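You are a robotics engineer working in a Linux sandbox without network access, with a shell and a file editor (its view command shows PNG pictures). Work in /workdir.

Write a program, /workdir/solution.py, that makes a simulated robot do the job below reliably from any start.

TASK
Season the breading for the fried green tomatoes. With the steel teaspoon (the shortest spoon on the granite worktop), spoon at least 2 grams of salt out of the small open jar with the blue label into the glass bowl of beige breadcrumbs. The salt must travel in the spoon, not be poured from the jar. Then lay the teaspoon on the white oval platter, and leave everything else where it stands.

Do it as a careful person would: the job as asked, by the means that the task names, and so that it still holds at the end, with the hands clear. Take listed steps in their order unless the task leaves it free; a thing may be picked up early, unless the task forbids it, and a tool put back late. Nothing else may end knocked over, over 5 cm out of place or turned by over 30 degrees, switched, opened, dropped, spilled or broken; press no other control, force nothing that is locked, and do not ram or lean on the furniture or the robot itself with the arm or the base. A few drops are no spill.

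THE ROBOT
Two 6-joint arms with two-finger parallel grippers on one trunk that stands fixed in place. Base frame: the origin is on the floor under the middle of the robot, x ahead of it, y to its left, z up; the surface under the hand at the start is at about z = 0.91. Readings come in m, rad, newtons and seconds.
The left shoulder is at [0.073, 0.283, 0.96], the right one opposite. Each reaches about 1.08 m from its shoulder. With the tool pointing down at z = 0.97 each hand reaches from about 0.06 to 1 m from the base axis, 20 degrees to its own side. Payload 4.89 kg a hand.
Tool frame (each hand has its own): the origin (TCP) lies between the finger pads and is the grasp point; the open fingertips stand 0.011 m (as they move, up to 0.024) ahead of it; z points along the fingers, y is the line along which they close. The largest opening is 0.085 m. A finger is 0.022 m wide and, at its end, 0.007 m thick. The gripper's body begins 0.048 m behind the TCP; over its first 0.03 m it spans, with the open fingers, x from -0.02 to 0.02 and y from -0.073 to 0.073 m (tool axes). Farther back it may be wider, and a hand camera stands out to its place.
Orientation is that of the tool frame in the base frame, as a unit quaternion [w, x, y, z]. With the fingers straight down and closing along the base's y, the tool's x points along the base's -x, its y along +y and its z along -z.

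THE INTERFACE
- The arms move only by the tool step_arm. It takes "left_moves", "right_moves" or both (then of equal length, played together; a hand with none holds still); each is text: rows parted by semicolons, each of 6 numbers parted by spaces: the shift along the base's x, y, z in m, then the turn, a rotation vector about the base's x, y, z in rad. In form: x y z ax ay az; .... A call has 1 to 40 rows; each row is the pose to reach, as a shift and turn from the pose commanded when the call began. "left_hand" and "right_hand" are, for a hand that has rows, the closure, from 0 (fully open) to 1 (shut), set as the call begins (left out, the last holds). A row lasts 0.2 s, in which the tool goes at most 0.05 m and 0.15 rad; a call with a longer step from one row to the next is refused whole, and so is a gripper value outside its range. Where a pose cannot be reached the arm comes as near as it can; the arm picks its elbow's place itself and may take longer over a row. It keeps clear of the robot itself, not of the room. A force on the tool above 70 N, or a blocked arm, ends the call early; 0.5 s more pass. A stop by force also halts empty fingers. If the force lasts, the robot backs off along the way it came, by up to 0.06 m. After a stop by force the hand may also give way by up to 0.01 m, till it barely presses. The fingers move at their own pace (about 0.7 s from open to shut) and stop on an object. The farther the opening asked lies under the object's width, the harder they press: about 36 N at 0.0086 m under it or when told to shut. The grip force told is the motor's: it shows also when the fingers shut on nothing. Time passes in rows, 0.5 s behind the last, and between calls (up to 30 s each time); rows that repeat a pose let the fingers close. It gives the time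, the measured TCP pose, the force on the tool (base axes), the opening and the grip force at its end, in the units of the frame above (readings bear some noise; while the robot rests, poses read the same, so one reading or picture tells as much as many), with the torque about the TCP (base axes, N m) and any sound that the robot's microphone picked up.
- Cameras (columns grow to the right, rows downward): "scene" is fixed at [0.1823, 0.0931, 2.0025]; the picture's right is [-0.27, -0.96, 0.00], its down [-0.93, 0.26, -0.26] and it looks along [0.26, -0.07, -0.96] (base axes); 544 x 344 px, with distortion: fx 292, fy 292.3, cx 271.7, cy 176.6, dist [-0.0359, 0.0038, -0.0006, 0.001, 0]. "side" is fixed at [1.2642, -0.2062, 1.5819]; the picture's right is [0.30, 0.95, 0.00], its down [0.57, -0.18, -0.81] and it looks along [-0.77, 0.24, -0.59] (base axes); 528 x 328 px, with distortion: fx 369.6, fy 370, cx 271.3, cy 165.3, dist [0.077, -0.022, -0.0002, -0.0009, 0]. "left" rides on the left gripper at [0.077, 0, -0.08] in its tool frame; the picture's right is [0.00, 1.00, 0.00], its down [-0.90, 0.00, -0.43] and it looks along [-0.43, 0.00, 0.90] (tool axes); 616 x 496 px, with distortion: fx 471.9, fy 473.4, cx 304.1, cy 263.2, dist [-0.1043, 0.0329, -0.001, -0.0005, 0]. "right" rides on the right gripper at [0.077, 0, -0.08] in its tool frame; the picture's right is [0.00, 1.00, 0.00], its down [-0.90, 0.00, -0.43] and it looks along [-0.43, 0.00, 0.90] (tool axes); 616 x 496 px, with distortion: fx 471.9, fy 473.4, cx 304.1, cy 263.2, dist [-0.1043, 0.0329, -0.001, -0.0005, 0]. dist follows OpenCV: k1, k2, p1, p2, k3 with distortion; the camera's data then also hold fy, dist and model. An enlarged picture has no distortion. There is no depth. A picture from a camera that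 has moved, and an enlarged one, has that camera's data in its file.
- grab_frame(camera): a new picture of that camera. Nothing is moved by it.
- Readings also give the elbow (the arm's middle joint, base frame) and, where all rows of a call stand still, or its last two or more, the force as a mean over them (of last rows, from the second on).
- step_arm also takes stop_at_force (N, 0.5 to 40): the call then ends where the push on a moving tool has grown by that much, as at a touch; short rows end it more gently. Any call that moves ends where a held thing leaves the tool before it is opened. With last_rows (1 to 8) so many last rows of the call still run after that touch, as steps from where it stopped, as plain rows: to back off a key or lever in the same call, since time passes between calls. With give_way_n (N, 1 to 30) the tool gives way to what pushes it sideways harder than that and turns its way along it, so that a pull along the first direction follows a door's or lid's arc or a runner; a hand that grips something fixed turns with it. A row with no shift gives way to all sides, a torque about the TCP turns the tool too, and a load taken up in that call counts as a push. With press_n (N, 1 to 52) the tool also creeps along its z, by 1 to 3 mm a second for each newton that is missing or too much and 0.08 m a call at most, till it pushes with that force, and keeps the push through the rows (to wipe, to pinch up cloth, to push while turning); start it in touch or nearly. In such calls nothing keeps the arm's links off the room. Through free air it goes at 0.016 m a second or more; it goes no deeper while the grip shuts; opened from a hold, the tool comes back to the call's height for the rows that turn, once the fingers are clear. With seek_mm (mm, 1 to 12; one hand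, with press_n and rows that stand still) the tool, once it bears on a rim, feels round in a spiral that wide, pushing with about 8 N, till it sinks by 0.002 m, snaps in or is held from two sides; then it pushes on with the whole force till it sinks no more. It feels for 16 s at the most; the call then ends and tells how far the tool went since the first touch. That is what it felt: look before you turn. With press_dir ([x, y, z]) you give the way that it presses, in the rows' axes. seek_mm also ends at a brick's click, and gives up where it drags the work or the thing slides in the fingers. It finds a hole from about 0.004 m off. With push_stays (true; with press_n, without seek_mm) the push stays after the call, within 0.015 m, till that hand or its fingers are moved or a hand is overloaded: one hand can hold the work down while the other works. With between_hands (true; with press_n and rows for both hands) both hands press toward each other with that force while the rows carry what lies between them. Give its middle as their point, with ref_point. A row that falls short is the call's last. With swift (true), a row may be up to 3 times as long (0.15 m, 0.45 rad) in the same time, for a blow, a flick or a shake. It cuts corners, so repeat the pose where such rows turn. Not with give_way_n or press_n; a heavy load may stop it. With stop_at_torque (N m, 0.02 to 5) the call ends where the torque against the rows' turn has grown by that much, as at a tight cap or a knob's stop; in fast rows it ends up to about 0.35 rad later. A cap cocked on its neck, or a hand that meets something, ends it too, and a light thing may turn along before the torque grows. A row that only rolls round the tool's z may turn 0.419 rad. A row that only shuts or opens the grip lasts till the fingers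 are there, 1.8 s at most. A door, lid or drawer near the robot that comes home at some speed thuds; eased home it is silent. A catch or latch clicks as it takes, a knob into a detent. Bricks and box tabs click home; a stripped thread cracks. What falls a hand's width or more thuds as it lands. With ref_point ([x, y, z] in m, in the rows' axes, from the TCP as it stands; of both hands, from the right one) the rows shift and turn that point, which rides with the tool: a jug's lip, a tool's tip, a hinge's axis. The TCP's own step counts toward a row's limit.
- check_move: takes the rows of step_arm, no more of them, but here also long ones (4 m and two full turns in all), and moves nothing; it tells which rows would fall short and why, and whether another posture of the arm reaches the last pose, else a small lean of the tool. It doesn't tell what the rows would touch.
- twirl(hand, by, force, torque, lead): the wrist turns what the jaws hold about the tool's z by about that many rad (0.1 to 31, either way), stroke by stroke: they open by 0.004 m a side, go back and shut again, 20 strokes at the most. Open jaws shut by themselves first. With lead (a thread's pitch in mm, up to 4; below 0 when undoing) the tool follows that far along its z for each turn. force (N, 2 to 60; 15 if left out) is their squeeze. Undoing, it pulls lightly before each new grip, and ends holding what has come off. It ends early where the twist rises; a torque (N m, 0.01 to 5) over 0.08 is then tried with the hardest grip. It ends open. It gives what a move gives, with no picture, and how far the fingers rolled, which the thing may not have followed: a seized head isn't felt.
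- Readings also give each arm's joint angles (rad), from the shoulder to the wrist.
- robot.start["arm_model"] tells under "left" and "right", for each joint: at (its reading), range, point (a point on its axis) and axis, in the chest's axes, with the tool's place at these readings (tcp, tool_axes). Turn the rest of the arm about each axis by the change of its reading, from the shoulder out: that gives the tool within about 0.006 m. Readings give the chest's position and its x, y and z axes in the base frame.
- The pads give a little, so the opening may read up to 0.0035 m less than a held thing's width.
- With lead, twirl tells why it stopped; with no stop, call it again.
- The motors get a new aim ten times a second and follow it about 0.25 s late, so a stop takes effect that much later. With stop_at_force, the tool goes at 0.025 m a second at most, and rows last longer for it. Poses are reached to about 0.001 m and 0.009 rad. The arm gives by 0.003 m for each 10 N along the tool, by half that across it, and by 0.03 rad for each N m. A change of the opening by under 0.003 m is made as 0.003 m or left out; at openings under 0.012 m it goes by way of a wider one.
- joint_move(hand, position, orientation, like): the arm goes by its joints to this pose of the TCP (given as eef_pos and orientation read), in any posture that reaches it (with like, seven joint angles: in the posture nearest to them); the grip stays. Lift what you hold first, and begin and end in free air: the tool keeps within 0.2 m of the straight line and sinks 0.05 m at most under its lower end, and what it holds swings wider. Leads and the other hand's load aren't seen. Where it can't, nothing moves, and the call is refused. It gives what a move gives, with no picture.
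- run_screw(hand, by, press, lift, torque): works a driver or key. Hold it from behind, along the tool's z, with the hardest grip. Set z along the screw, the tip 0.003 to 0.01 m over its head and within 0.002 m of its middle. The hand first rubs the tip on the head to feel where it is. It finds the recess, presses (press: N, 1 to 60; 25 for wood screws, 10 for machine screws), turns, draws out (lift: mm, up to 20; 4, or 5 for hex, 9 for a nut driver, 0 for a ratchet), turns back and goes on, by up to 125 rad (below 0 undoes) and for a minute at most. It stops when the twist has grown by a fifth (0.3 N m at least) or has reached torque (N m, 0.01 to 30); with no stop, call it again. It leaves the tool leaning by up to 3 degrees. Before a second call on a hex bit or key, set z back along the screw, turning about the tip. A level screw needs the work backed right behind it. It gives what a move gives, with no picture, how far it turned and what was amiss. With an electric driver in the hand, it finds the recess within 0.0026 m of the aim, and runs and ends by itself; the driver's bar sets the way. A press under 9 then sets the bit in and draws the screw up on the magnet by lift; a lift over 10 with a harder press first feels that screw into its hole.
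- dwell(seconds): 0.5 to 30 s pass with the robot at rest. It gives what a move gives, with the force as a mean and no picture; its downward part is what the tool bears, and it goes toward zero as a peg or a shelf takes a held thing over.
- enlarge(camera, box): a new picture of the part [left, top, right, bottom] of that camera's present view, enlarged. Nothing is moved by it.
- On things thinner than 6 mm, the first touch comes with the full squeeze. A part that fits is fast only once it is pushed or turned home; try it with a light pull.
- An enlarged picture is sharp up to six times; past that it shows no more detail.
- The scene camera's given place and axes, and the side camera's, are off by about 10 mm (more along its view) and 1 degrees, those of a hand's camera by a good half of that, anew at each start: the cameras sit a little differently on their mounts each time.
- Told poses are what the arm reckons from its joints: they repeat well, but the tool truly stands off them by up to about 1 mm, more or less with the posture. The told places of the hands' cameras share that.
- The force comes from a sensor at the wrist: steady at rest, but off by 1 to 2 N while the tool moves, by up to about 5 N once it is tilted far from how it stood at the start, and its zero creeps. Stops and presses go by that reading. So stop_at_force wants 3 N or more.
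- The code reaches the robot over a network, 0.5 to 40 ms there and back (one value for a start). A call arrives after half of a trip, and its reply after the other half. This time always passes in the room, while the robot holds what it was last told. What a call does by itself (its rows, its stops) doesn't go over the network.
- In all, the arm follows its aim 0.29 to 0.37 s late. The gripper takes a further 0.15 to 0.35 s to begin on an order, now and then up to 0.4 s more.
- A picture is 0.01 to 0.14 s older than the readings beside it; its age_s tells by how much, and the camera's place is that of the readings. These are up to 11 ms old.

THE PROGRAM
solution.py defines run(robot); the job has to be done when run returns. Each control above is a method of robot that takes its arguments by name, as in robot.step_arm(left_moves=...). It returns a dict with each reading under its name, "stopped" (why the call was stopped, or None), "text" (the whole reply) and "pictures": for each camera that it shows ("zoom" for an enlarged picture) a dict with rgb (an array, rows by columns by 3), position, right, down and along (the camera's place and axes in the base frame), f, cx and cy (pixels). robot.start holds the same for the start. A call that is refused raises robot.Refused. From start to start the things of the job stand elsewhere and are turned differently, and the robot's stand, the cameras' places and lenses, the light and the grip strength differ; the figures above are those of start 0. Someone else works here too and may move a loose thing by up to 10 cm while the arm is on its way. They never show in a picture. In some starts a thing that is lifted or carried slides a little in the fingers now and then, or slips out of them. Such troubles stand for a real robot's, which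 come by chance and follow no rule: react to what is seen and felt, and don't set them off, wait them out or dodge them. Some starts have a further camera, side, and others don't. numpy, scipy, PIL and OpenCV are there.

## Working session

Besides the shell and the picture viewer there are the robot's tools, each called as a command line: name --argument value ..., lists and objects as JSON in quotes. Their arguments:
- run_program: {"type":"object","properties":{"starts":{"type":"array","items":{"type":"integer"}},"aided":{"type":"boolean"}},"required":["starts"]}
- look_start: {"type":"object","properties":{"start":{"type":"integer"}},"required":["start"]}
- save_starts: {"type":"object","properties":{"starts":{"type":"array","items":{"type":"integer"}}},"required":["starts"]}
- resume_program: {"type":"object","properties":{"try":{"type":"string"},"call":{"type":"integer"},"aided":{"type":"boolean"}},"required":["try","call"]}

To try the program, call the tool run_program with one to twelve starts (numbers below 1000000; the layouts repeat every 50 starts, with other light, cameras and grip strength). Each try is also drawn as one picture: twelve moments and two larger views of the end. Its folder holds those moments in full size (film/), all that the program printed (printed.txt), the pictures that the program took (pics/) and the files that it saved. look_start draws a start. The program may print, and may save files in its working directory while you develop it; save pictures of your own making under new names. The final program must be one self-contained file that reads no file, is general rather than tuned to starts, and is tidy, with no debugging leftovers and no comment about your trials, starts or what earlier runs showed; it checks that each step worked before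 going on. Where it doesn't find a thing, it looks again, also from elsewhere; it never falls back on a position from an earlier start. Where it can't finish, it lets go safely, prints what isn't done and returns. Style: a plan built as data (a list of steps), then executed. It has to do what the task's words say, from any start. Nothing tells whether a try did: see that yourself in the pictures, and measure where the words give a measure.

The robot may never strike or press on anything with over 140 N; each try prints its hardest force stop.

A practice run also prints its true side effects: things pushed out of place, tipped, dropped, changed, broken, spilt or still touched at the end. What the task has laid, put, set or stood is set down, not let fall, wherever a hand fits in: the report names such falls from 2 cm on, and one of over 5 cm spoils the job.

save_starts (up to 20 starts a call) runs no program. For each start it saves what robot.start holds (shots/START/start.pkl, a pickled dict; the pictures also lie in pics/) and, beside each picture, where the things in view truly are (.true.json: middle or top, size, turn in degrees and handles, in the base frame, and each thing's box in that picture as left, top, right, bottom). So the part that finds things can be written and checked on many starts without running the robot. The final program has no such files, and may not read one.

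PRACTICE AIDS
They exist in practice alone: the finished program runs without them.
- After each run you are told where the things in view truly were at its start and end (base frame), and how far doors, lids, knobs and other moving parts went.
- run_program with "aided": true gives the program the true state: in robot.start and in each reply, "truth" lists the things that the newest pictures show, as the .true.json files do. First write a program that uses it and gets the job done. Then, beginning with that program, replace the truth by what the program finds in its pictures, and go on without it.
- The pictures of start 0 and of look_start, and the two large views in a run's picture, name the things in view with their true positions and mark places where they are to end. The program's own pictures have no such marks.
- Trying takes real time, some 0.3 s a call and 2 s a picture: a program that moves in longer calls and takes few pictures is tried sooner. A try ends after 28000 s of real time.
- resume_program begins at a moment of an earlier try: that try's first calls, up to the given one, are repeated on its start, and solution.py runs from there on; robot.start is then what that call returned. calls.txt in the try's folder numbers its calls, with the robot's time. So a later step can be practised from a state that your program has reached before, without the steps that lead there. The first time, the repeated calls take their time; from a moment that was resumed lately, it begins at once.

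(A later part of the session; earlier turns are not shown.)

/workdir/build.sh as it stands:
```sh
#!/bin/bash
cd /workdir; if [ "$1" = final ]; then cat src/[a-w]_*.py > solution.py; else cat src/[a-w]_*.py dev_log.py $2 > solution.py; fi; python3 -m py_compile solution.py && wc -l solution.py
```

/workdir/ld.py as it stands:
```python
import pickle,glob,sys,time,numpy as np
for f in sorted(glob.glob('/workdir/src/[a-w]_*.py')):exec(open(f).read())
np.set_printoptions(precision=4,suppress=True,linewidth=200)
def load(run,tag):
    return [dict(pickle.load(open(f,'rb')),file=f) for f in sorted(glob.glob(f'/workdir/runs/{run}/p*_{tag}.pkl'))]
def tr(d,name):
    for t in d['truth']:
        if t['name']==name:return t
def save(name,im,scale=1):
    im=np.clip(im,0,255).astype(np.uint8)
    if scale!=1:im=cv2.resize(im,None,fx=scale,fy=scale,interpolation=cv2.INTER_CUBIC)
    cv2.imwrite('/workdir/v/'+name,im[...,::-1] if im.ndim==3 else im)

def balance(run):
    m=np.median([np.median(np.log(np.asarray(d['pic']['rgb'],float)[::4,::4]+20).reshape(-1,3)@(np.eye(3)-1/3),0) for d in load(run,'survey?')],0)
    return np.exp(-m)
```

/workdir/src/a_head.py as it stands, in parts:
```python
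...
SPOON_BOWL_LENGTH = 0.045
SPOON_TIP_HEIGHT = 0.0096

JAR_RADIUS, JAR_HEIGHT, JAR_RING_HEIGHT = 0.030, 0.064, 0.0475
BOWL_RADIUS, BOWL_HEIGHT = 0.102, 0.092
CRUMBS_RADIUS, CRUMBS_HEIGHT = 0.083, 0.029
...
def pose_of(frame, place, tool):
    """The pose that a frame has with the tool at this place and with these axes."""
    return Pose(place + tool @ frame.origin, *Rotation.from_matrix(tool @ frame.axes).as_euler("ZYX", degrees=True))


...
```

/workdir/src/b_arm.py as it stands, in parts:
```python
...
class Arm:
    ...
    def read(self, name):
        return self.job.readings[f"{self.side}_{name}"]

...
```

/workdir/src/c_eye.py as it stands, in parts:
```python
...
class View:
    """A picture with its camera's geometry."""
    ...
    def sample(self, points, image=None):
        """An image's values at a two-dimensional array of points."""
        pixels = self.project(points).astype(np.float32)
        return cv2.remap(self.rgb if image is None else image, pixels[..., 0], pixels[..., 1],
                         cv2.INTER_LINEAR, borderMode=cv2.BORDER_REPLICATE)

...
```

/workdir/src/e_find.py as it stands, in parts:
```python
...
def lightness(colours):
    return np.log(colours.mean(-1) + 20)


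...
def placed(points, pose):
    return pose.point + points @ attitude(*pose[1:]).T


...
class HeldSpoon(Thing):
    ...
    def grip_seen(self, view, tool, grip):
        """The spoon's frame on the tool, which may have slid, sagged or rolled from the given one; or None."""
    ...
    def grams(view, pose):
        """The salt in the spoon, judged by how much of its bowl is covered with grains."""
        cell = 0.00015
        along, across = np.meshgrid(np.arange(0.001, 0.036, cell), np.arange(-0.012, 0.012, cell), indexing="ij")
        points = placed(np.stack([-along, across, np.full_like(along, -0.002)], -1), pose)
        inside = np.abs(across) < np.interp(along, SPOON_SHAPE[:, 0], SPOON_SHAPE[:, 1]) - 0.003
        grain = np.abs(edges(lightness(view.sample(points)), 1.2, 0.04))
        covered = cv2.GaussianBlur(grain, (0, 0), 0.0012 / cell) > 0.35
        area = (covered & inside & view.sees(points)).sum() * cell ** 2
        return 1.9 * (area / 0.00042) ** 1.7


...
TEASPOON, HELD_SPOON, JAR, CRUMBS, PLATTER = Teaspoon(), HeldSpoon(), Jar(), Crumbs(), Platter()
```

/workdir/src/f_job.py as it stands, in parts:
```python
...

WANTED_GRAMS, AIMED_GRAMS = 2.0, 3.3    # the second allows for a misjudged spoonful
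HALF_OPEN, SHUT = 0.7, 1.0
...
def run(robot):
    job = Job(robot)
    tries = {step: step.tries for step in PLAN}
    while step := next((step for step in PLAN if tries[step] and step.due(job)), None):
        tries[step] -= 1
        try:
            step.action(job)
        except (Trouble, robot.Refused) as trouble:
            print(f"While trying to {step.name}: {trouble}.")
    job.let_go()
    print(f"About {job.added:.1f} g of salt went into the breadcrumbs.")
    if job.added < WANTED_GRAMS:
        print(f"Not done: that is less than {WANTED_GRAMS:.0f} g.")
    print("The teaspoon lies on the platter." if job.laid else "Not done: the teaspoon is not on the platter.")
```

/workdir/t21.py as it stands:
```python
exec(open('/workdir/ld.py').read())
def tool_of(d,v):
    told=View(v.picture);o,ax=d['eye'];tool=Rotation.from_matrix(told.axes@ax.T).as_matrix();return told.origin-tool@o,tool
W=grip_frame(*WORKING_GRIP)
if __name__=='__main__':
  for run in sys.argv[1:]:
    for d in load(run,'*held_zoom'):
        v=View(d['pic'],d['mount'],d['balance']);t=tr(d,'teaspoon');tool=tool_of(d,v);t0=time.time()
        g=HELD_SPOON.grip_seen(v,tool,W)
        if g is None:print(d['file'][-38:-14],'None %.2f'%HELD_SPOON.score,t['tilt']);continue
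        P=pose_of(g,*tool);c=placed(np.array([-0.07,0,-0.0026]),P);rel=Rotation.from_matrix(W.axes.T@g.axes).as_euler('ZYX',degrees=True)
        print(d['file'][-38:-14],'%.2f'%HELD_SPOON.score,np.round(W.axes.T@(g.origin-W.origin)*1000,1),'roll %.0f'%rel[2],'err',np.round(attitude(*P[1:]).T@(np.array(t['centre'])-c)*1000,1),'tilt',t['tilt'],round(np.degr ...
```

run_program --starts '[14,15,17,18,21,22,23,24]' --aided true

```text
start 14: the program ran to its end; ended at 189 s after 120 calls; force stops 0; side effects: teaspoon is still touched; something was spilt; picture: runs/025_start14/film.png
truly, at the start (base frame, m): teaspoon middle [0.269, -0.208, 0.917], turned -39.0 degrees; salt jar middle [0.484, -0.103, 0.942], turned -154.0 degrees; crumb bowl middle [0.821, 0.084, 0.956], turned -90.0 degrees; serving platter middle [0.299, 0.275, 0.924], turned 90.0 degrees; salt jar cap middle [0.57, -0.25, 0.918], turned -90.0 degrees; green tomato slice middle [0.554, 0.224, 0.92], turned -168.0 degrees; green tomato slice middle [0.544, 0.303, 0.92], turned -121.0 degrees; green tomato slice middle [0.543, 0.144, 0.92], turned 145.0 degrees; baking tray middle [0.591, 0.174, 0.922], turned -92.0 degrees; paper towel middle [0.591, 0.173, 0.914], its own corners [[0.484, 0.352, 0.915], [0.474, 0.0, 0.914], [0.698, -0.006, 0.914], [0.708, 0.346, 0.914]], 100% lying open; green tomato slice middle [0.653, 0.293, 0.92], turned 51.0 degrees; green tomato slice middle [0.663, 0.207, 0.92], turned 4.0 degrees; glass lid middle [0.82, -0.287, 1.093], turned -109.0 degrees; green tomato slice middle [0.55, 0.059, 0.92], turned 98.0 degrees; green tomato slice middle [0.666, 0.135, 0.921], turned -43.0 degrees; electric skillet middle [0.818, -0.281, 0.992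], turned -90.0 degrees
truly, at the end (base frame, m): teaspoon middle [0.769, 0.067, 1.027], turned 8.0 degrees; salt jar middle [0.484, -0.103, 0.942], turned -154.0 degrees; crumb bowl middle [0.821, 0.084, 0.956], turned -90.0 degrees; serving platter middle [0.299, 0.275, 0.924], turned 90.0 degrees; green tomato slice middle [0.656, 0.059, 0.92], turned -90.0 degrees; green tomato slice middle [0.666, 0.135, 0.921], turned -43.0 degrees; hot sauce cap middle [0.918, 0.175, 1.077], turned -52.0 degrees; green tomato slice middle [0.663, 0.207, 0.92], turned 4.0 degrees; hot sauce bottle middle [0.918, 0.175, 0.995], turned -52.0 degrees; baking tray middle [0.591, 0.174, 0.922], turned -92.0 degrees; paper towel middle [0.591, 0.173, 0.914], its own corners [[0.484, 0.352, 0.915], [0.474, 0.0, 0.914], [0.698, -0.006, 0.914], [0.708, 0.346, 0.914]], 100% lying open; green tomato slice middle [0.55, 0.059, 0.92], turned 98.0 degrees; buttermilk bowl middle [0.822, 0.279, 0.949], turned -90.0 degrees; dial thermometer middle [0.893, -0.209, 1.029], turned 169.0 degrees; green tomato slice middle [0.543, 0.144, 0.92], turned 145.0 degrees; green tomato slice middle [0.653, 0.293, 0.92], turned 51.0 degrees
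STOP 45  [ 0.25 -0.19  1.04]
While trying to take the teaspoon: the teaspoon slipped out of the fingers.
est over bowl 2.74
About 9.0 g of salt went into the breadcrumbs.
The teaspoon lies on the platter.
take settle take fill(2.1) weigh

start 15: the program ran to its end; ended at 126 s after 85 calls; force stops 0; side effects: teaspoon is still touched; something was spilt; picture: runs/025_start15/film.png
truly, at the start (base frame, m): teaspoon middle [0.303, -0.075, 0.917], turned -104.0 degrees; salt jar middle [0.522, -0.042, 0.942], turned 118.0 degrees; crumb bowl middle [0.821, 0.134, 0.956], turned -90.0 degrees; serving platter middle [0.32, 0.25, 0.924], turned -90.0 degrees; salt jar cap middle [0.57, -0.2, 0.918], turned -90.0 degrees; green tomato slice middle [0.554, 0.274, 0.92], turned -168.0 degrees; green tomato slice middle [0.544, 0.353, 0.92], turned -121.0 degrees; green tomato slice middle [0.543, 0.194, 0.92], turned 145.0 degrees; glass lid middle [0.82, -0.237, 1.093], turned -109.0 degrees; baking tray middle [0.591, 0.224, 0.922], turned -92.0 degrees; paper towel middle [0.591, 0.223, 0.914], its own corners [[0.484, 0.402, 0.915], [0.474, 0.05, 0.914], [0.698, 0.044, 0.914], [0.708, 0.396, 0.914]], 100% lying open; green tomato slice middle [0.653, 0.343, 0.92], turned 51.0 degrees; electric skillet middle [0.818, -0.231, 0.992], turned -90.0 degrees; green tomato slice middle [0.663, 0.257, 0.92], turned 4.0 degrees; green tomato slice middle [0.55, 0.109, 0.92], turned 98.0 degrees; green tomato slice middle [0.666, 0.185, 0.921], turned -43.0 degrees
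truly, at the end (base frame, m): teaspoon middle [0.763, 0.114, 1.027], turned 11.0 degrees; salt jar middle [0.522, -0.042, 0.942], turned 118.0 degrees; crumb bowl middle [0.821, 0.134, 0.956], turned -90.0 degrees; serving platter middle [0.32, 0.25, 0.924], turned -90.0 degrees; green tomato slice middle [0.656, 0.11, 0.92], turned -90.0 degrees; green tomato slice middle [0.666, 0.185, 0.921], turned -43.0 degrees; green tomato slice middle [0.663, 0.257, 0.92], turned 4.0 degrees; hot sauce cap middle [0.918, 0.225, 1.077], turned -52.0 degrees; hot sauce bottle middle [0.918, 0.225, 0.995], turned -52.0 degrees; green tomato slice middle [0.55, 0.109, 0.92], turned 98.0 degrees; baking tray middle [0.591, 0.224, 0.922], turned -92.0 degrees; paper towel middle [0.591, 0.223, 0.914], its own corners [[0.484, 0.402, 0.915], [0.474, 0.05, 0.914], [0.698, 0.044, 0.914], [0.708, 0.396, 0.914]], 100% lying open; green tomato slice middle [0.543, 0.194, 0.92], turned 145.0 degrees; dial thermometer middle [0.893, -0.159, 1.029], turned 169.0 degrees; buttermilk bowl middle [0.822, 0.329, 0.949], turned -90.0 degrees; green tomato slice middle [0.653, 0.343, 0.92], turned 51.0 degrees
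STOP 44  [ 0.31 -0.05  1.03]
While trying to take the teaspoon: the teaspoon slipped out of the fingers.
est over bowl 2.9
About 9.0 g of salt went into the breadcrumbs.
The teaspoon lies on the platter.
take settle take fill(2.6) weigh

start 17: the program ran to its end; ended at 94 s after 61 calls; force stops 0; side effects: teaspoon is still touched; something was spilt; picture: runs/025_start17/film.png
truly, at the start (base frame, m): teaspoon middle [0.299, -0.288, 0.917], turned -27.0 degrees; salt jar middle [0.403, -0.107, 0.942], turned -178.0 degrees; crumb bowl middle [0.821, 0.084, 0.956], turned -90.0 degrees; serving platter middle [0.32, 0.2, 0.924], turned -90.0 degrees; salt jar cap middle [0.57, -0.25, 0.918], turned -90.0 degrees; green tomato slice middle [0.554, 0.224, 0.92], turned -168.0 degrees; green tomato slice middle [0.543, 0.144, 0.92], turned 145.0 degrees; baking tray middle [0.591, 0.174, 0.922], turned -92.0 degrees; paper towel middle [0.591, 0.173, 0.914], its own corners [[0.484, 0.352, 0.915], [0.474, 0.0, 0.914], [0.698, -0.006, 0.914], [0.708, 0.346, 0.914]], 100% lying open; glass lid middle [0.82, -0.287, 1.093], turned -109.0 degrees; green tomato slice middle [0.544, 0.303, 0.92], turned -121.0 degrees; green tomato slice middle [0.55, 0.059, 0.92], turned 98.0 degrees; green tomato slice middle [0.663, 0.207, 0.92], turned 4.0 degrees; green tomato slice middle [0.666, 0.135, 0.921], turned -43.0 degrees; electric skillet middle [0.818, -0.281, 0.992], turned -90.0 degrees; green tomato slice middle [0.653, 0.293, 0.92], turned 51.0 degrees
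truly, at the end (base frame, m): teaspoon middle [0.753, 0.074, 1.027], turned 8.0 degrees; salt jar middle [0.403, -0.107, 0.942], turned -178.0 degrees; crumb bowl middle [0.821, 0.084, 0.956], turned -90.0 degrees; serving platter middle [0.32, 0.2, 0.924], turned -90.0 degrees; green tomato slice middle [0.656, 0.059, 0.92], turned -90.0 degrees; green tomato slice middle [0.666, 0.135, 0.921], turned -43.0 degrees; green tomato slice middle [0.663, 0.207, 0.92], turned 4.0 degrees; hot sauce cap middle [0.918, 0.175, 1.077], turned -52.0 degrees; baking tray middle [0.591, 0.174, 0.922], turned -92.0 degrees; paper towel middle [0.591, 0.173, 0.914], its own corners [[0.484, 0.352, 0.915], [0.474, 0.0, 0.914], [0.698, -0.006, 0.914], [0.708, 0.346, 0.914]], 100% lying open; hot sauce bottle middle [0.918, 0.175, 0.995], turned -52.0 degrees; green tomato slice middle [0.55, 0.059, 0.92], turned 98.0 degrees; green tomato slice middle [0.543, 0.144, 0.92], turned 145.0 degrees; buttermilk bowl middle [0.822, 0.279, 0.949], turned -90.0 degrees; green tomato slice middle [0.653, 0.293, 0.92], turned 51.0 degrees; dial thermometer middle [0.893, -0.209, 1.029], turned 169.0 degrees
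est over bowl 2.88
About 9.0 g of salt went into the breadcrumbs.
The teaspoon lies on the platter.
take fill(2.9) weigh

start 18: the program ran to its end; ended at 93 s after 61 calls; force stops 0; side effects: spilled 4 ml or g; teaspoon is still touched; something was spilt; picture: runs/025_start18/film.png
truly, at the start (base frame, m): teaspoon middle [0.351, -0.189, 0.917], turned -80.0 degrees; salt jar middle [0.532, 0.017, 0.942], turned -158.0 degrees; crumb bowl middle [0.871, 0.184, 0.956], turned -90.0 degrees; serving platter middle [0.37, 0.3, 0.924], turned -90.0 degrees; green tomato slice middle [0.593, 0.244, 0.92], turned 145.0 degrees; green tomato slice middle [0.604, 0.324, 0.92], turned -168.0 degrees; green tomato slice middle [0.6, 0.159, 0.92], turned 98.0 degrees; baking tray middle [0.641, 0.274, 0.922], turned -92.0 degrees; paper towel middle [0.641, 0.273, 0.914], its own corners [[0.534, 0.452, 0.915], [0.524, 0.1, 0.914], [0.748, 0.094, 0.914], [0.758, 0.446, 0.914]], 100% lying open; green tomato slice middle [0.594, 0.403, 0.92], turned -121.0 degrees; green tomato slice middle [0.716, 0.235, 0.921], turned -43.0 degrees; green tomato slice middle [0.713, 0.307, 0.92], turned 4.0 degrees; green tomato slice middle [0.706, 0.16, 0.92], turned -90.0 degrees; green tomato slice middle [0.703, 0.393, 0.92], turned 51.0 degrees; salt jar cap middle [0.62, -0.15, 0.918], turned -90.0 degrees; buttermilk bowl middle [0.872, 0.379, 0.949], turned -90.0 degrees
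truly, at the end (base frame, m): teaspoon middle [0.822, 0.168, 1.028], turned 16.0 degrees; salt jar middle [0.532, 0.018, 0.942], turned -158.0 degrees; crumb bowl middle [0.871, 0.184, 0.956], turned -90.0 degrees; serving platter middle [0.37, 0.3, 0.924], turned -90.0 degrees; green tomato slice middle [0.706, 0.16, 0.92], turned -90.0 degrees; green tomato slice middle [0.716, 0.235, 0.921], turned -43.0 degrees; green tomato slice middle [0.713, 0.307, 0.92], turned 4.0 degrees; hot sauce cap middle [0.968, 0.275, 1.077], turned -52.0 degrees; hot sauce bottle middle [0.968, 0.275, 0.995], turned -52.0 degrees; baking tray middle [0.641, 0.274, 0.922], turned -92.0 degrees; paper towel middle [0.641, 0.273, 0.914], its own corners [[0.534, 0.452, 0.915], [0.524, 0.1, 0.914], [0.748, 0.094, 0.914], [0.758, 0.446, 0.914]], 100% lying open; green tomato slice middle [0.6, 0.159, 0.92], turned 98.0 degrees; green tomato slice middle [0.593, 0.244, 0.92], turned 145.0 degrees; dial thermometer middle [0.943, -0.109, 1.029], turned 169.0 degrees; buttermilk bowl middle [0.872, 0.379, 0.949], turned -90.0 degrees; green tomato slice middle [0.703, 0.393, 0.92], turned 51.0 degrees
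truly, parts that move: heat dial turns from 0 (shut) to 220 (open) degrees: 40 at the start, 40 to 40 on the way, 40 at the end
est over bowl 2.74
About 9.0 g of salt went into the breadcrumbs.
The teaspoon lies on the platter.
take fill(3.2) weigh

start 21: the program ran to its end; ended at 88 s after 58 calls; force stops 0; side effects: spilled 4 ml or g; teaspoon is still touched; something was spilt; picture: runs/025_start21/film.png
truly, at the start (base frame, m): teaspoon middle [0.273, -0.129, 0.917], turned -169.0 degrees; salt jar middle [0.451, 0.008, 0.942], turned -85.0 degrees; crumb bowl middle [0.821, 0.184, 0.956], turned -90.0 degrees; serving platter middle [0.32, 0.3, 0.924], turned -90.0 degrees; green tomato slice middle [0.554, 0.324, 0.92], turned -168.0 degrees; green tomato slice middle [0.543, 0.244, 0.92], turned 145.0 degrees; green tomato slice middle [0.544, 0.403, 0.92], turned -121.0 degrees; baking tray middle [0.591, 0.274, 0.922], turned -92.0 degrees; paper towel middle [0.591, 0.273, 0.914], its own corners [[0.484, 0.452, 0.915], [0.474, 0.1, 0.914], [0.698, 0.094, 0.914], [0.708, 0.446, 0.914]], 100% lying open; green tomato slice middle [0.55, 0.159, 0.92], turned 98.0 degrees; green tomato slice middle [0.663, 0.307, 0.92], turned 4.0 degrees; green tomato slice middle [0.653, 0.393, 0.92], turned 51.0 degrees; green tomato slice middle [0.666, 0.235, 0.921], turned -43.0 degrees; green tomato slice middle [0.656, 0.16, 0.92], turned -90.0 degrees; salt jar cap middle [0.57, -0.15, 0.918], turned -90.0 degrees; dredging fork middle [0.505, 0.65, 0.921], turned -86.0 degrees
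truly, at the end (base frame, m): teaspoon middle [0.764, 0.177, 1.029], turned 15.0 degrees; salt jar middle [0.452, 0.009, 0.942], turned -85.0 degrees; crumb bowl middle [0.821, 0.184, 0.956], turned -90.0 degrees; serving platter middle [0.32, 0.3, 0.924], turned -90.0 degrees; green tomato slice middle [0.656, 0.16, 0.92], turned -90.0 degrees; green tomato slice middle [0.666, 0.235, 0.921], turned -43.0 degrees; green tomato slice middle [0.663, 0.307, 0.92], turned 4.0 degrees; hot sauce cap middle [0.918, 0.275, 1.077], turned -52.0 degrees; hot sauce bottle middle [0.918, 0.275, 0.995], turned -52.0 degrees; baking tray middle [0.591, 0.274, 0.922], turned -92.0 degrees; paper towel middle [0.591, 0.273, 0.914], its own corners [[0.484, 0.452, 0.915], [0.474, 0.1, 0.914], [0.698, 0.094, 0.914], [0.708, 0.446, 0.914]], 100% lying open; green tomato slice middle [0.55, 0.159, 0.92], turned 98.0 degrees; green tomato slice middle [0.543, 0.244, 0.92], turned 145.0 degrees; buttermilk bowl middle [0.822, 0.379, 0.949], turned -90.0 degrees; dial thermometer middle [0.893, -0.109, 1.029], turned 169.0 degrees; green tomato slice middle [0.653, 0.393, 0.92], turned 51.0 degrees
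est over bowl 3.01
About 9.0 g of salt went into the breadcrumbs.
The teaspoon lies on the platter.
take fill(3.1) weigh

start 22: the program ran to its end; ended at 125 s after 85 calls; force stops 0; side effects: spilled 3 ml or g; teaspoon is still touched; something was spilt; picture: runs/025_start22/film.png
truly, at the start (base frame, m): teaspoon middle [0.308, -0.233, 0.917], turned 141.0 degrees; salt jar middle [0.48, -0.046, 0.942], turned 26.0 degrees; crumb bowl middle [0.821, 0.134, 0.956], turned -90.0 degrees; serving platter middle [0.32, 0.25, 0.924], turned -90.0 degrees; green tomato slice middle [0.554, 0.274, 0.92], turned -168.0 degrees; green tomato slice middle [0.544, 0.353, 0.92], turned -121.0 degrees; green tomato slice middle [0.543, 0.194, 0.92], turned 145.0 degrees; baking tray middle [0.591, 0.224, 0.922], turned -92.0 degrees; paper towel middle [0.591, 0.223, 0.914], its own corners [[0.484, 0.402, 0.915], [0.474, 0.05, 0.914], [0.698, 0.044, 0.914], [0.708, 0.396, 0.914]], 100% lying open; salt jar cap middle [0.57, -0.2, 0.918], turned -90.0 degrees; green tomato slice middle [0.653, 0.343, 0.92], turned 51.0 degrees; green tomato slice middle [0.663, 0.257, 0.92], turned 4.0 degrees; green tomato slice middle [0.55, 0.109, 0.92], turned 98.0 degrees; green tomato slice middle [0.666, 0.185, 0.921], turned -43.0 degrees; green tomato slice middle [0.656, 0.109, 0.92], turned -90.0 degrees; glass lid middle [0.82, -0.237, 1.093], turned -109.0 degrees
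truly, at the end (base frame, m): teaspoon middle [0.773, 0.125, 1.03], turned 12.0 degrees; salt jar middle [0.48, -0.046, 0.942], turned 26.0 degrees; crumb bowl middle [0.821, 0.134, 0.956], turned -90.0 degrees; serving platter middle [0.32, 0.25, 0.924], turned -90.0 degrees; green tomato slice middle [0.656, 0.109, 0.92], turned -90.0 degrees; green tomato slice middle [0.666, 0.185, 0.921], turned -43.0 degrees; green tomato slice middle [0.663, 0.257, 0.92], turned 4.0 degrees; hot sauce cap middle [0.918, 0.225, 1.077], turned -52.0 degrees; hot sauce bottle middle [0.918, 0.225, 0.995], turned -52.0 degrees; baking tray middle [0.591, 0.224, 0.922], turned -92.0 degrees; paper towel middle [0.591, 0.223, 0.914], its own corners [[0.484, 0.402, 0.915], [0.474, 0.05, 0.914], [0.698, 0.044, 0.914], [0.708, 0.396, 0.914]], 100% lying open; green tomato slice middle [0.55, 0.109, 0.92], turned 98.0 degrees; buttermilk bowl middle [0.822, 0.329, 0.949], turned -90.0 degrees; green tomato slice middle [0.543, 0.194, 0.92], turned 145.0 degrees; dial thermometer middle [0.893, -0.159, 1.029], turned 169.0 degrees; green tomato slice middle [0.653, 0.343, 0.92], turned 51.0 degrees
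est over bowl 2.49
About 9.0 g of salt went into the breadcrumbs.
The teaspoon lies on the platter.
turn settle take fill(2.8) weigh

start 23: the program ran to its end; ended at 88 s after 60 calls; force stops 0; side effects: spilled 4 ml or g; teaspoon is still touched; something was spilt; picture: runs/025_start23/film.png
truly, at the start (base frame, m): teaspoon middle [0.273, -0.223, 0.917], turned 57.0 degrees; salt jar middle [0.478, -0.099, 0.942], turned 102.0 degrees; crumb bowl middle [0.821, 0.084, 0.956], turned -90.0 degrees; serving platter middle [0.29, 0.163, 0.924], turned 86.0 degrees; salt jar cap middle [0.57, -0.25, 0.918], turned -90.0 degrees; green tomato slice middle [0.543, 0.144, 0.92], turned 145.0 degrees; green tomato slice middle [0.55, 0.059, 0.92], turned 98.0 degrees; green tomato slice middle [0.554, 0.224, 0.92], turned -168.0 degrees; baking tray middle [0.591, 0.174, 0.922], turned -92.0 degrees; paper towel middle [0.591, 0.173, 0.914], its own corners [[0.484, 0.352, 0.915], [0.474, 0.0, 0.914], [0.698, -0.006, 0.914], [0.708, 0.346, 0.914]], 100% lying open; glass lid middle [0.82, -0.287, 1.093], turned -109.0 degrees; green tomato slice middle [0.544, 0.303, 0.92], turned -121.0 degrees; green tomato slice middle [0.666, 0.135, 0.921], turned -43.0 degrees; green tomato slice middle [0.656, 0.06, 0.92], turned -90.0 degrees; green tomato slice middle [0.663, 0.207, 0.92], turned 4.0 degrees; electric skillet middle [0.818, -0.281, 0.992], turned -90.0 degrees
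truly, at the end (base frame, m): teaspoon middle [0.775, 0.08, 1.029], turned 9.0 degrees; salt jar middle [0.478, -0.099, 0.942], turned 102.0 degrees; crumb bowl middle [0.821, 0.084, 0.956], turned -90.0 degrees; serving platter middle [0.29, 0.163, 0.924], turned 86.0 degrees; green tomato slice middle [0.656, 0.06, 0.92], turned -90.0 degrees; green tomato slice middle [0.666, 0.135, 0.921], turned -43.0 degrees; hot sauce cap middle [0.918, 0.175, 1.077], turned -52.0 degrees; green tomato slice middle [0.663, 0.207, 0.92], turned 4.0 degrees; hot sauce bottle middle [0.918, 0.175, 0.995], turned -52.0 degrees; baking tray middle [0.591, 0.174, 0.922], turned -92.0 degrees; paper towel middle [0.591, 0.173, 0.914], its own corners [[0.484, 0.352, 0.915], [0.474, 0.0, 0.914], [0.698, -0.006, 0.914], [0.708, 0.346, 0.914]], 100% lying open; green tomato slice middle [0.55, 0.059, 0.92], turned 98.0 degrees; buttermilk bowl middle [0.822, 0.279, 0.949], turned -90.0 degrees; green tomato slice middle [0.543, 0.144, 0.92], turned 145.0 degrees; dial thermometer middle [0.893, -0.209, 1.029], turned 169.0 degrees; green tomato slice middle [0.653, 0.293, 0.92], turned 51.0 degrees
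est over bowl 3.29
About 9.0 g of salt went into the breadcrumbs.
The teaspoon lies on the platter.
take fill(3.6) weigh

start 24: the program ran to its end; ended at 114 s after 79 calls; force stops 0; side effects: teaspoon is still touched; picture: runs/025_start24/film.png
truly, at the start (base frame, m): teaspoon middle [0.288, -0.289, 0.917], turned 31.0 degrees; salt jar middle [0.442, -0.094, 0.942], turned -168.0 degrees; crumb bowl middle [0.821, 0.084, 0.956], turned -90.0 degrees; serving platter middle [0.291, 0.228, 0.924], turned -96.0 degrees; green tomato slice middle [0.554, 0.224, 0.92], turned -168.0 degrees; green tomato slice middle [0.544, 0.303, 0.92], turned -121.0 degrees; salt jar cap middle [0.57, -0.25, 0.918], turned -90.0 degrees; green tomato slice middle [0.543, 0.144, 0.92], turned 145.0 degrees; baking tray middle [0.591, 0.174, 0.922], turned -92.0 degrees; paper towel middle [0.591, 0.173, 0.914], its own corners [[0.484, 0.352, 0.915], [0.474, 0.0, 0.914], [0.698, -0.006, 0.914], [0.708, 0.346, 0.914]], 100% lying open; green tomato slice middle [0.653, 0.293, 0.92], turned 51.0 degrees; green tomato slice middle [0.663, 0.207, 0.92], turned 4.0 degrees; green tomato slice middle [0.55, 0.059, 0.92], turned 98.0 degrees; green tomato slice middle [0.666, 0.135, 0.921], turned -43.0 degrees; glass lid middle [0.82, -0.287, 1.093], turned -109.0 degrees; green tomato slice middle [0.656, 0.059, 0.92], turned -90.0 degrees
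truly, at the end (base frame, m): teaspoon middle [0.755, 0.079, 1.028], turned 8.0 degrees; salt jar middle [0.442, -0.094, 0.942], turned -168.0 degrees; crumb bowl middle [0.821, 0.084, 0.956], turned -90.0 degrees; serving platter middle [0.291, 0.228, 0.924], turned -96.0 degrees; green tomato slice middle [0.656, 0.059, 0.92], turned -90.0 degrees; green tomato slice middle [0.666, 0.135, 0.921], turned -43.0 degrees; green tomato slice middle [0.663, 0.207, 0.92], turned 4.0 degrees; hot sauce cap middle [0.918, 0.175, 1.077], turned -52.0 degrees; baking tray middle [0.591, 0.174, 0.922], turned -92.0 degrees; paper towel middle [0.591, 0.173, 0.914], its own corners [[0.484, 0.352, 0.915], [0.474, 0.0, 0.914], [0.698, -0.006, 0.914], [0.708, 0.346, 0.914]], 100% lying open; hot sauce bottle middle [0.918, 0.175, 0.995], turned -52.0 degrees; green tomato slice middle [0.55, 0.059, 0.92], turned 98.0 degrees; green tomato slice middle [0.543, 0.144, 0.92], turned 145.0 degrees; buttermilk bowl middle [0.822, 0.279, 0.949], turned -90.0 degrees; green tomato slice middle [0.653, 0.293, 0.92], turned 51.0 degrees; green tomato slice middle [0.554, 0.224, 0.92], turned -168.0 degrees
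STOP 44  [ 0.27 -0.3   1.04]
While trying to take the teaspoon: the teaspoon slipped out of the fingers.
est over bowl 2.29
About 9.0 g of salt went into the breadcrumbs.
The teaspoon lies on the platter.
take settle take fill(1.5) weigh
```

```bash
cd /workdir && cat show.py t22.py; for s in 14 15 17 18 21 22 23 24; do echo $s $(grep " held " runs/025_start$s/log.txt | cut -c1-62 | tr '\n' '|'); done; python3 show.py a.png 4 0.6 025_start14:bowl_held_zoom 025_start15:bowl_held_zoom 025_start17:bowl_held_zoom 025_start24:bowl_held_zoom 025_start18:bowl_held_zoom 025_start21:bowl_held_zoom 025_start22:bowl_held_zoom 025_start23:bowl_held_zoom
```

```text
import sys,pickle,glob,numpy as np,cv2
# show.py out cols scale run:n run:n ...
out,cols,scale=sys.argv[1],int(sys.argv[2]),float(sys.argv[3]);ims=[]
for a in sys.argv[4:]:
    r,ns=a.split(':')
    for n in ns.split(','):
        fs=sorted(glob.glob(f'runs/{r}/p{int(n):03d}_*.pkl')) if n.isdigit() else sorted(glob.glob(f'runs/{r}/p*{n}.pkl'))
        for f in fs:
            d=pickle.load(open(f,'rb'));im=np.ascontiguousarray(np.asarray(d['pic']['rgb'])[...,::-1])
            k=min(616*scale/im.shape[1],496*scale/im.shape[0]);im=cv2.resize(im,None,fx=k,fy=k,interpolation=cv2.INTER_AREA)
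            c=np.zeros((int(496*scale)+1,int(616*scale)+1,3),np.uint8);c[:im.shape[0],:im.shape[1]]=im
            cv2.putText(c,r+' '+f.split('/')[-1][:-4],(3,12),0,0.4,(0,255,255),1);ims.append(c)
while len(ims)%cols:ims.append(np.zeros_like(ims[0]))
cv2.imwrite('v/'+out,np.vstack([np.hstack(ims[i:i+cols]) for i in range(0,len(ims),cols)]))
exec(open('/workdir/t21.py').read().split("if __name__")[0])
ims=[]
for a in sys.argv[1:]:
    run,ns=a.split(':')
    for n in ns.split(','):
        d=pickle.load(open(glob.glob(f'runs/{run}/p{int(n):03d}_*')[0],'rb'))
        v=View(d['pic'],d['mount'],d['balance']);tool=tool_of(d,v);P=pose_of(HELD_SPOON.grip_seen(v,tool,W),*tool)
        cell=0.00015
        al,ac=np.meshgrid(np.arange(-0.004,0.046,cell),np.arange(0.017,-0.017,-cell),indexing='ij')
        im=v.sample(placed(np.stack([-al,ac,np.full_like(al,-0.002)],-1),P)).copy()
        cv2.putText(im,f'{run[-3:]}:{n} {HELD_SPOON.grams(v,P):.1f}',(2,325),0,0.5,(255,0,0),1);ims.append(im)
while len(ims)%7:ims.append(ims[0]*0)
save('a.png',np.vstack([np.hstack(ims[i:i+7]) for i in range(0,len(ims),7)]))
print(v.rgb.shape)
14 105 held [-0.3 -0.1 -2.4] score 0.80 g 0.30 w 0.0072 42.0 err |109 held [-1.9 0.4 -5.2] score 0.73 g 0.33 w 0.0072 41.7 err |116 held [-4.3 0.3 -5.5] score 0.64 g 2.11 w 0.0072 41.2 err |120 held [-10.3 0.3 -9.6] score 0.74 g 2.74 w 0.0068 41.0 e|
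15 69 held [ 0.5 -0.7 -1.9] score 0.80 g 0.50 w 0.0072 24.1 err [|74 held [-1.5 -0.6 -6.2] score 0.68 g 0.32 w 0.0072 23.3 err [|81 held [-3.8 -0.6 -9.8] score 0.56 g 2.61 w 0.0072 24.2 err [|85 held [ -9. -0.6 -15.4] score 0.72 g 2.90 w 0.0068 23.3 er|
17 46 held [-0. -0.1 -2. ] score 0.81 g 0.29 w 0.0073 25.5 err [|50 held [-3.4 -0.3 -6.9] score 0.87 g 0.36 w 0.0073 25.7 err [|57 held [ -5.8 -0.4 -11.3] score 0.61 g 2.91 w 0.0068 25.4 er|61 held [-11.2 -0.4 -15.7] score 0.78 g 2.88 w 0.0068 24.7 er|
18 45 held [ 0.3 -0.5 -2.4] score 0.84 g 0.48 w 0.007 21.3 err [ |50 held [ 0.3 -0.1 -5. ] score 0.72 g 0.44 w 0.007 20.9 err [-|57 held [ 0.2 -0.2 -5. ] score 0.67 g 3.15 w 0.007 20.8 err [ |61 held [ 0.2 -0.2 -6.3] score 0.65 g 2.74 w 0.007 20.8 err [-|
21 43 held [ 0.7 -0.5 -1.3] score 0.64 g 0.70 w 0.0074 43.7 err [|47 held [ 0.9 -0.5 -2.4] score 0.85 g 0.51 w 0.0074 43.8 err [|54 held [ 0.9 -0.3 -4.7] score 0.55 g 3.06 w 0.0074 43.8 err [|58 held [ 0.8 -0.4 -1.6] score 0.71 g 3.01 w 0.0074 44.2 err [|
22 70 held [ 0.3 -0.7 -1.7] score 0.69 g 0.73 w 0.0072 19.7 err [|74 held [ 0.2 -0.6 -1.8] score 0.81 g 0.51 w 0.0072 19.5 err [|81 held [ 0.1 -0.6 -1.4] score 0.64 g 2.85 w 0.0072 19.5 err [|85 held [ 0.1 -0.5 -2. ] score 0.66 g 2.49 w 0.0072 19.5 err [|
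23 45 held [-0.5 -0.5 -1. ] score 0.87 g 0.68 w 0.0072 44.2 err [|49 held [-0.3 -0.5 -1.7] score 0.74 g 0.48 w 0.0072 43.6 err [|56 held [-0.4 -0.9 -1.1] score 0.66 g 3.59 w 0.0072 43.7 err [|60 held [-0.5 -0.8 -2.9] score 0.67 g 3.29 w 0.0072 43.7 err [|
24 64 held [ 0.8 -0. -4.5] score 0.87 g 0.39 w 0.0073 37.4 err [|68 held [ 0.8 0.1 -4.5] score 0.80 g 0.43 w 0.0073 37.4 err [|75 held [-3. 0.2 -5.5] score 0.69 g 1.51 w 0.0073 37.6 err [|79 held [-5.2 0.1 -6.8] score 0.80 g 2.29 w 0.0068 37.9 err [|
```

View /workdir/v/a.png

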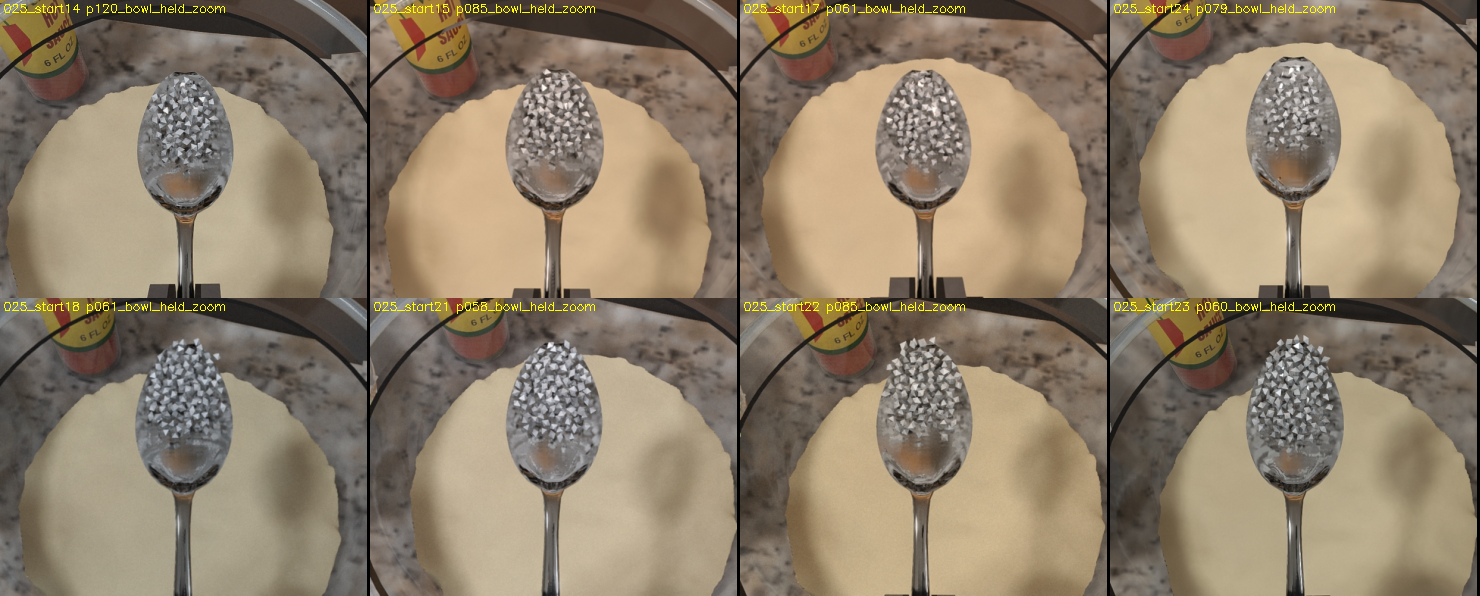

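```bash
cd /workdir && sed -n 1,12p t21.py && cat > t31.py <<'E'
exec(open('/workdir/t21.py').read().split("if __name__")[0])
import os
def grams2(view,pose,dbg=None):
    cell = 0.00015
    along, across = np.meshgrid(np.arange(-0.005, 0.038, cell), np.arange(-0.015, 0.015, cell), indexing="ij")
    points = placed(np.stack([-along, across, np.full_like(along, -0.002)], -1), pose)
    L=lightness(view.sample(points))
    band=cv2.GaussianBlur(L,(0,0),0.00025/cell)-cv2.GaussianBlur(L,(0,0),0.001/cell)
    con=cv2.GaussianBlur(np.abs(band),(0,0),0.0013/cell)
    return along,across,L,con,view.sample(points)
ims=[];row2=[]
files=[]
for a in sys.argv[1:]:
    files+=sorted(glob.glob(f'runs/{a}.pkl'))
for f in files:
    d=pickle.load(open(f,'rb'))
    v=View(d['pic'],d['mount'],d['balance']);tool=tool_of(d,v);g=HELD_SPOON.grip_seen(v,tool,W)
    if g is None:continue
    P=pose_of(g,*tool);al,ac,L,con,im=grams2(v,P);im=im.copy()
    core=np.median(con[(np.abs(al-0.013)<0.006)&(np.abs(ac)<0.004)])
    m=con>0.6*core
    cs,_=cv2.findContours(m.astype(np.uint8),cv2.RETR_LIST,cv2.CHAIN_APPROX_NONE);cv2.drawContours(im,cs,-1,(255,0,0),1)
    cv2.putText(im,f.split('/')[1][-2:]+f' {core:.3f} {HELD_SPOON.grams(v,P):.1f}',(2,280),0,0.5,(255,255,0),1);ims.append(im)
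while len(ims)%8:ims.append(ims[0]*0)
save('a.png',np.vstack([np.hstack(ims[i:i+8]) for i in range(0,len(ims),8)]))
E
python3 t31.py '025_start*/p*bowl_held_zoom' '023_start11/p*empty*held_zoom' '023_start3/p*empty*held_zoom' '023_start9/p*empty*held_zoom'
```

```text
exec(open('/workdir/ld.py').read())
def tool_of(d,v):
    told=View(v.picture);o,ax=d['eye'];tool=Rotation.from_matrix(told.axes@ax.T).as_matrix();return told.origin-tool@o,tool
W=grip_frame(*WORKING_GRIP)
if __name__=='__main__':
  for run in sys.argv[1:]:
    for d in load(run,'*held_zoom'):
        v=View(d['pic'],d['mount'],d['balance']);t=tr(d,'teaspoon');tool=tool_of(d,v);t0=time.time()
        g=HELD_SPOON.grip_seen(v,tool,W)
        if g is None:print(d['file'][-38:-14],'None %.2f'%HELD_SPOON.score,t['tilt']);continue
        P=pose_of(g,*tool);c=placed(np.array([-0.07,0,-0.0026]),P);rel=Rotation.from_matrix(W.axes.T@g.axes).as_euler('ZYX',degrees=True)
        print(d['file'][-38:-14],'%.2f'%HELD_SPOON.score,np.round(W.axes.T@(g.origin-W.origin)*1000,1),'roll %.0f'%rel[2],'err',np.round(attitude(*P[1:]).T@(np.array(t['centre'])-c)*1000,1),'tilt',t['tilt'],round(np.degrees(np.arccos(attitude(*P[1:])[2,2]))),'g %.2f'%HELD_SPOON.grams(v,P),'%.1fs'%(time.time()-t0))
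```

View /workdir/v/a.png

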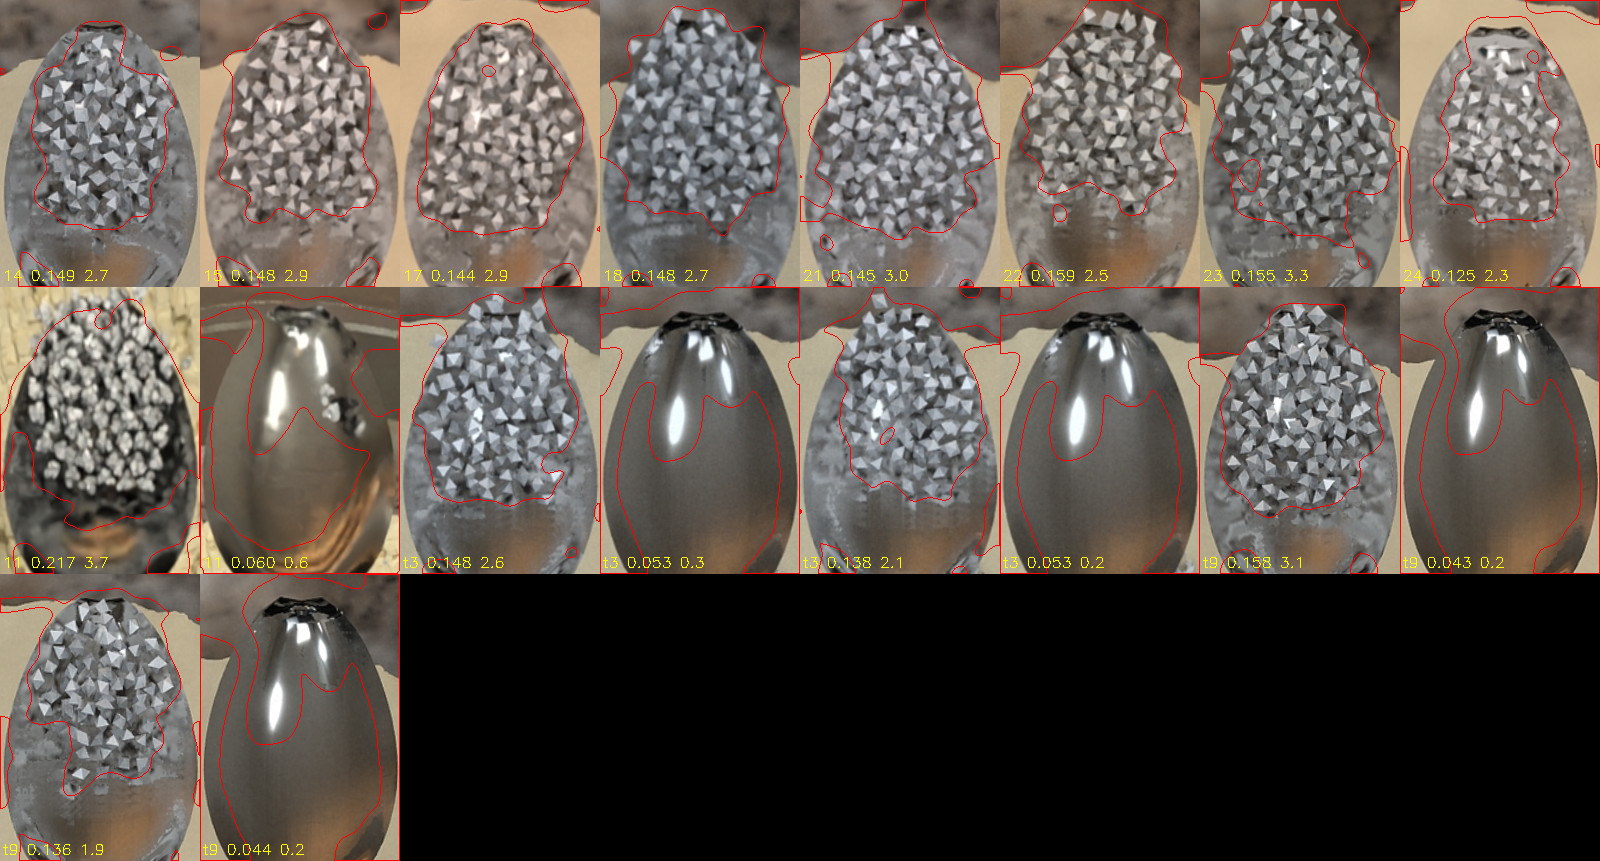

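```bash
cd /workdir && python3 - <<'E'
p='src/e_find.py';s=open(p).read()
s=s.replace('''        """The salt in the spoon, judged by how much of its bowl is covered with grains."""''','''        """The salt that the spoon holds at least, judged by how much of its bowl is covered with grains."""''')
s=s.replace('''        return 1.9 * (area / 0.00042) ** 1.7
''','''        return np.interp(area * 1e6, *zip(*HEAPS))
''')
open(p,'w').write(s)
p='src/a_head.py';s=open(p).read()
s=s.replace('''SPOON_TIP_HEIGHT = 0.0096
''','''SPOON_TIP_HEIGHT = 0.0096
# Salt on the spoon: the area that looks grainy (square mm, reflections included), grams in a flat heap of that size.
HEAPS = [(220, 0.0), (360, 0.7), (470, 1.45), (560, 2.4)]
''')
open(p,'w').write(s)
p='src/f_job.py';s=open(p).read()
s=s.replace("WANTED_GRAMS, AIMED_GRAMS = 2.0, 3.3 ","WANTED_GRAMS, AIMED_GRAMS = 2.0, 2.6 ")
s=s.replace('f"About {job.added:.1f} g of salt went','f"At least {job.added:.1f} g of salt went')
open(p,'w').write(s)
E
./build.sh dev
```

```text
1226 solution.py
```

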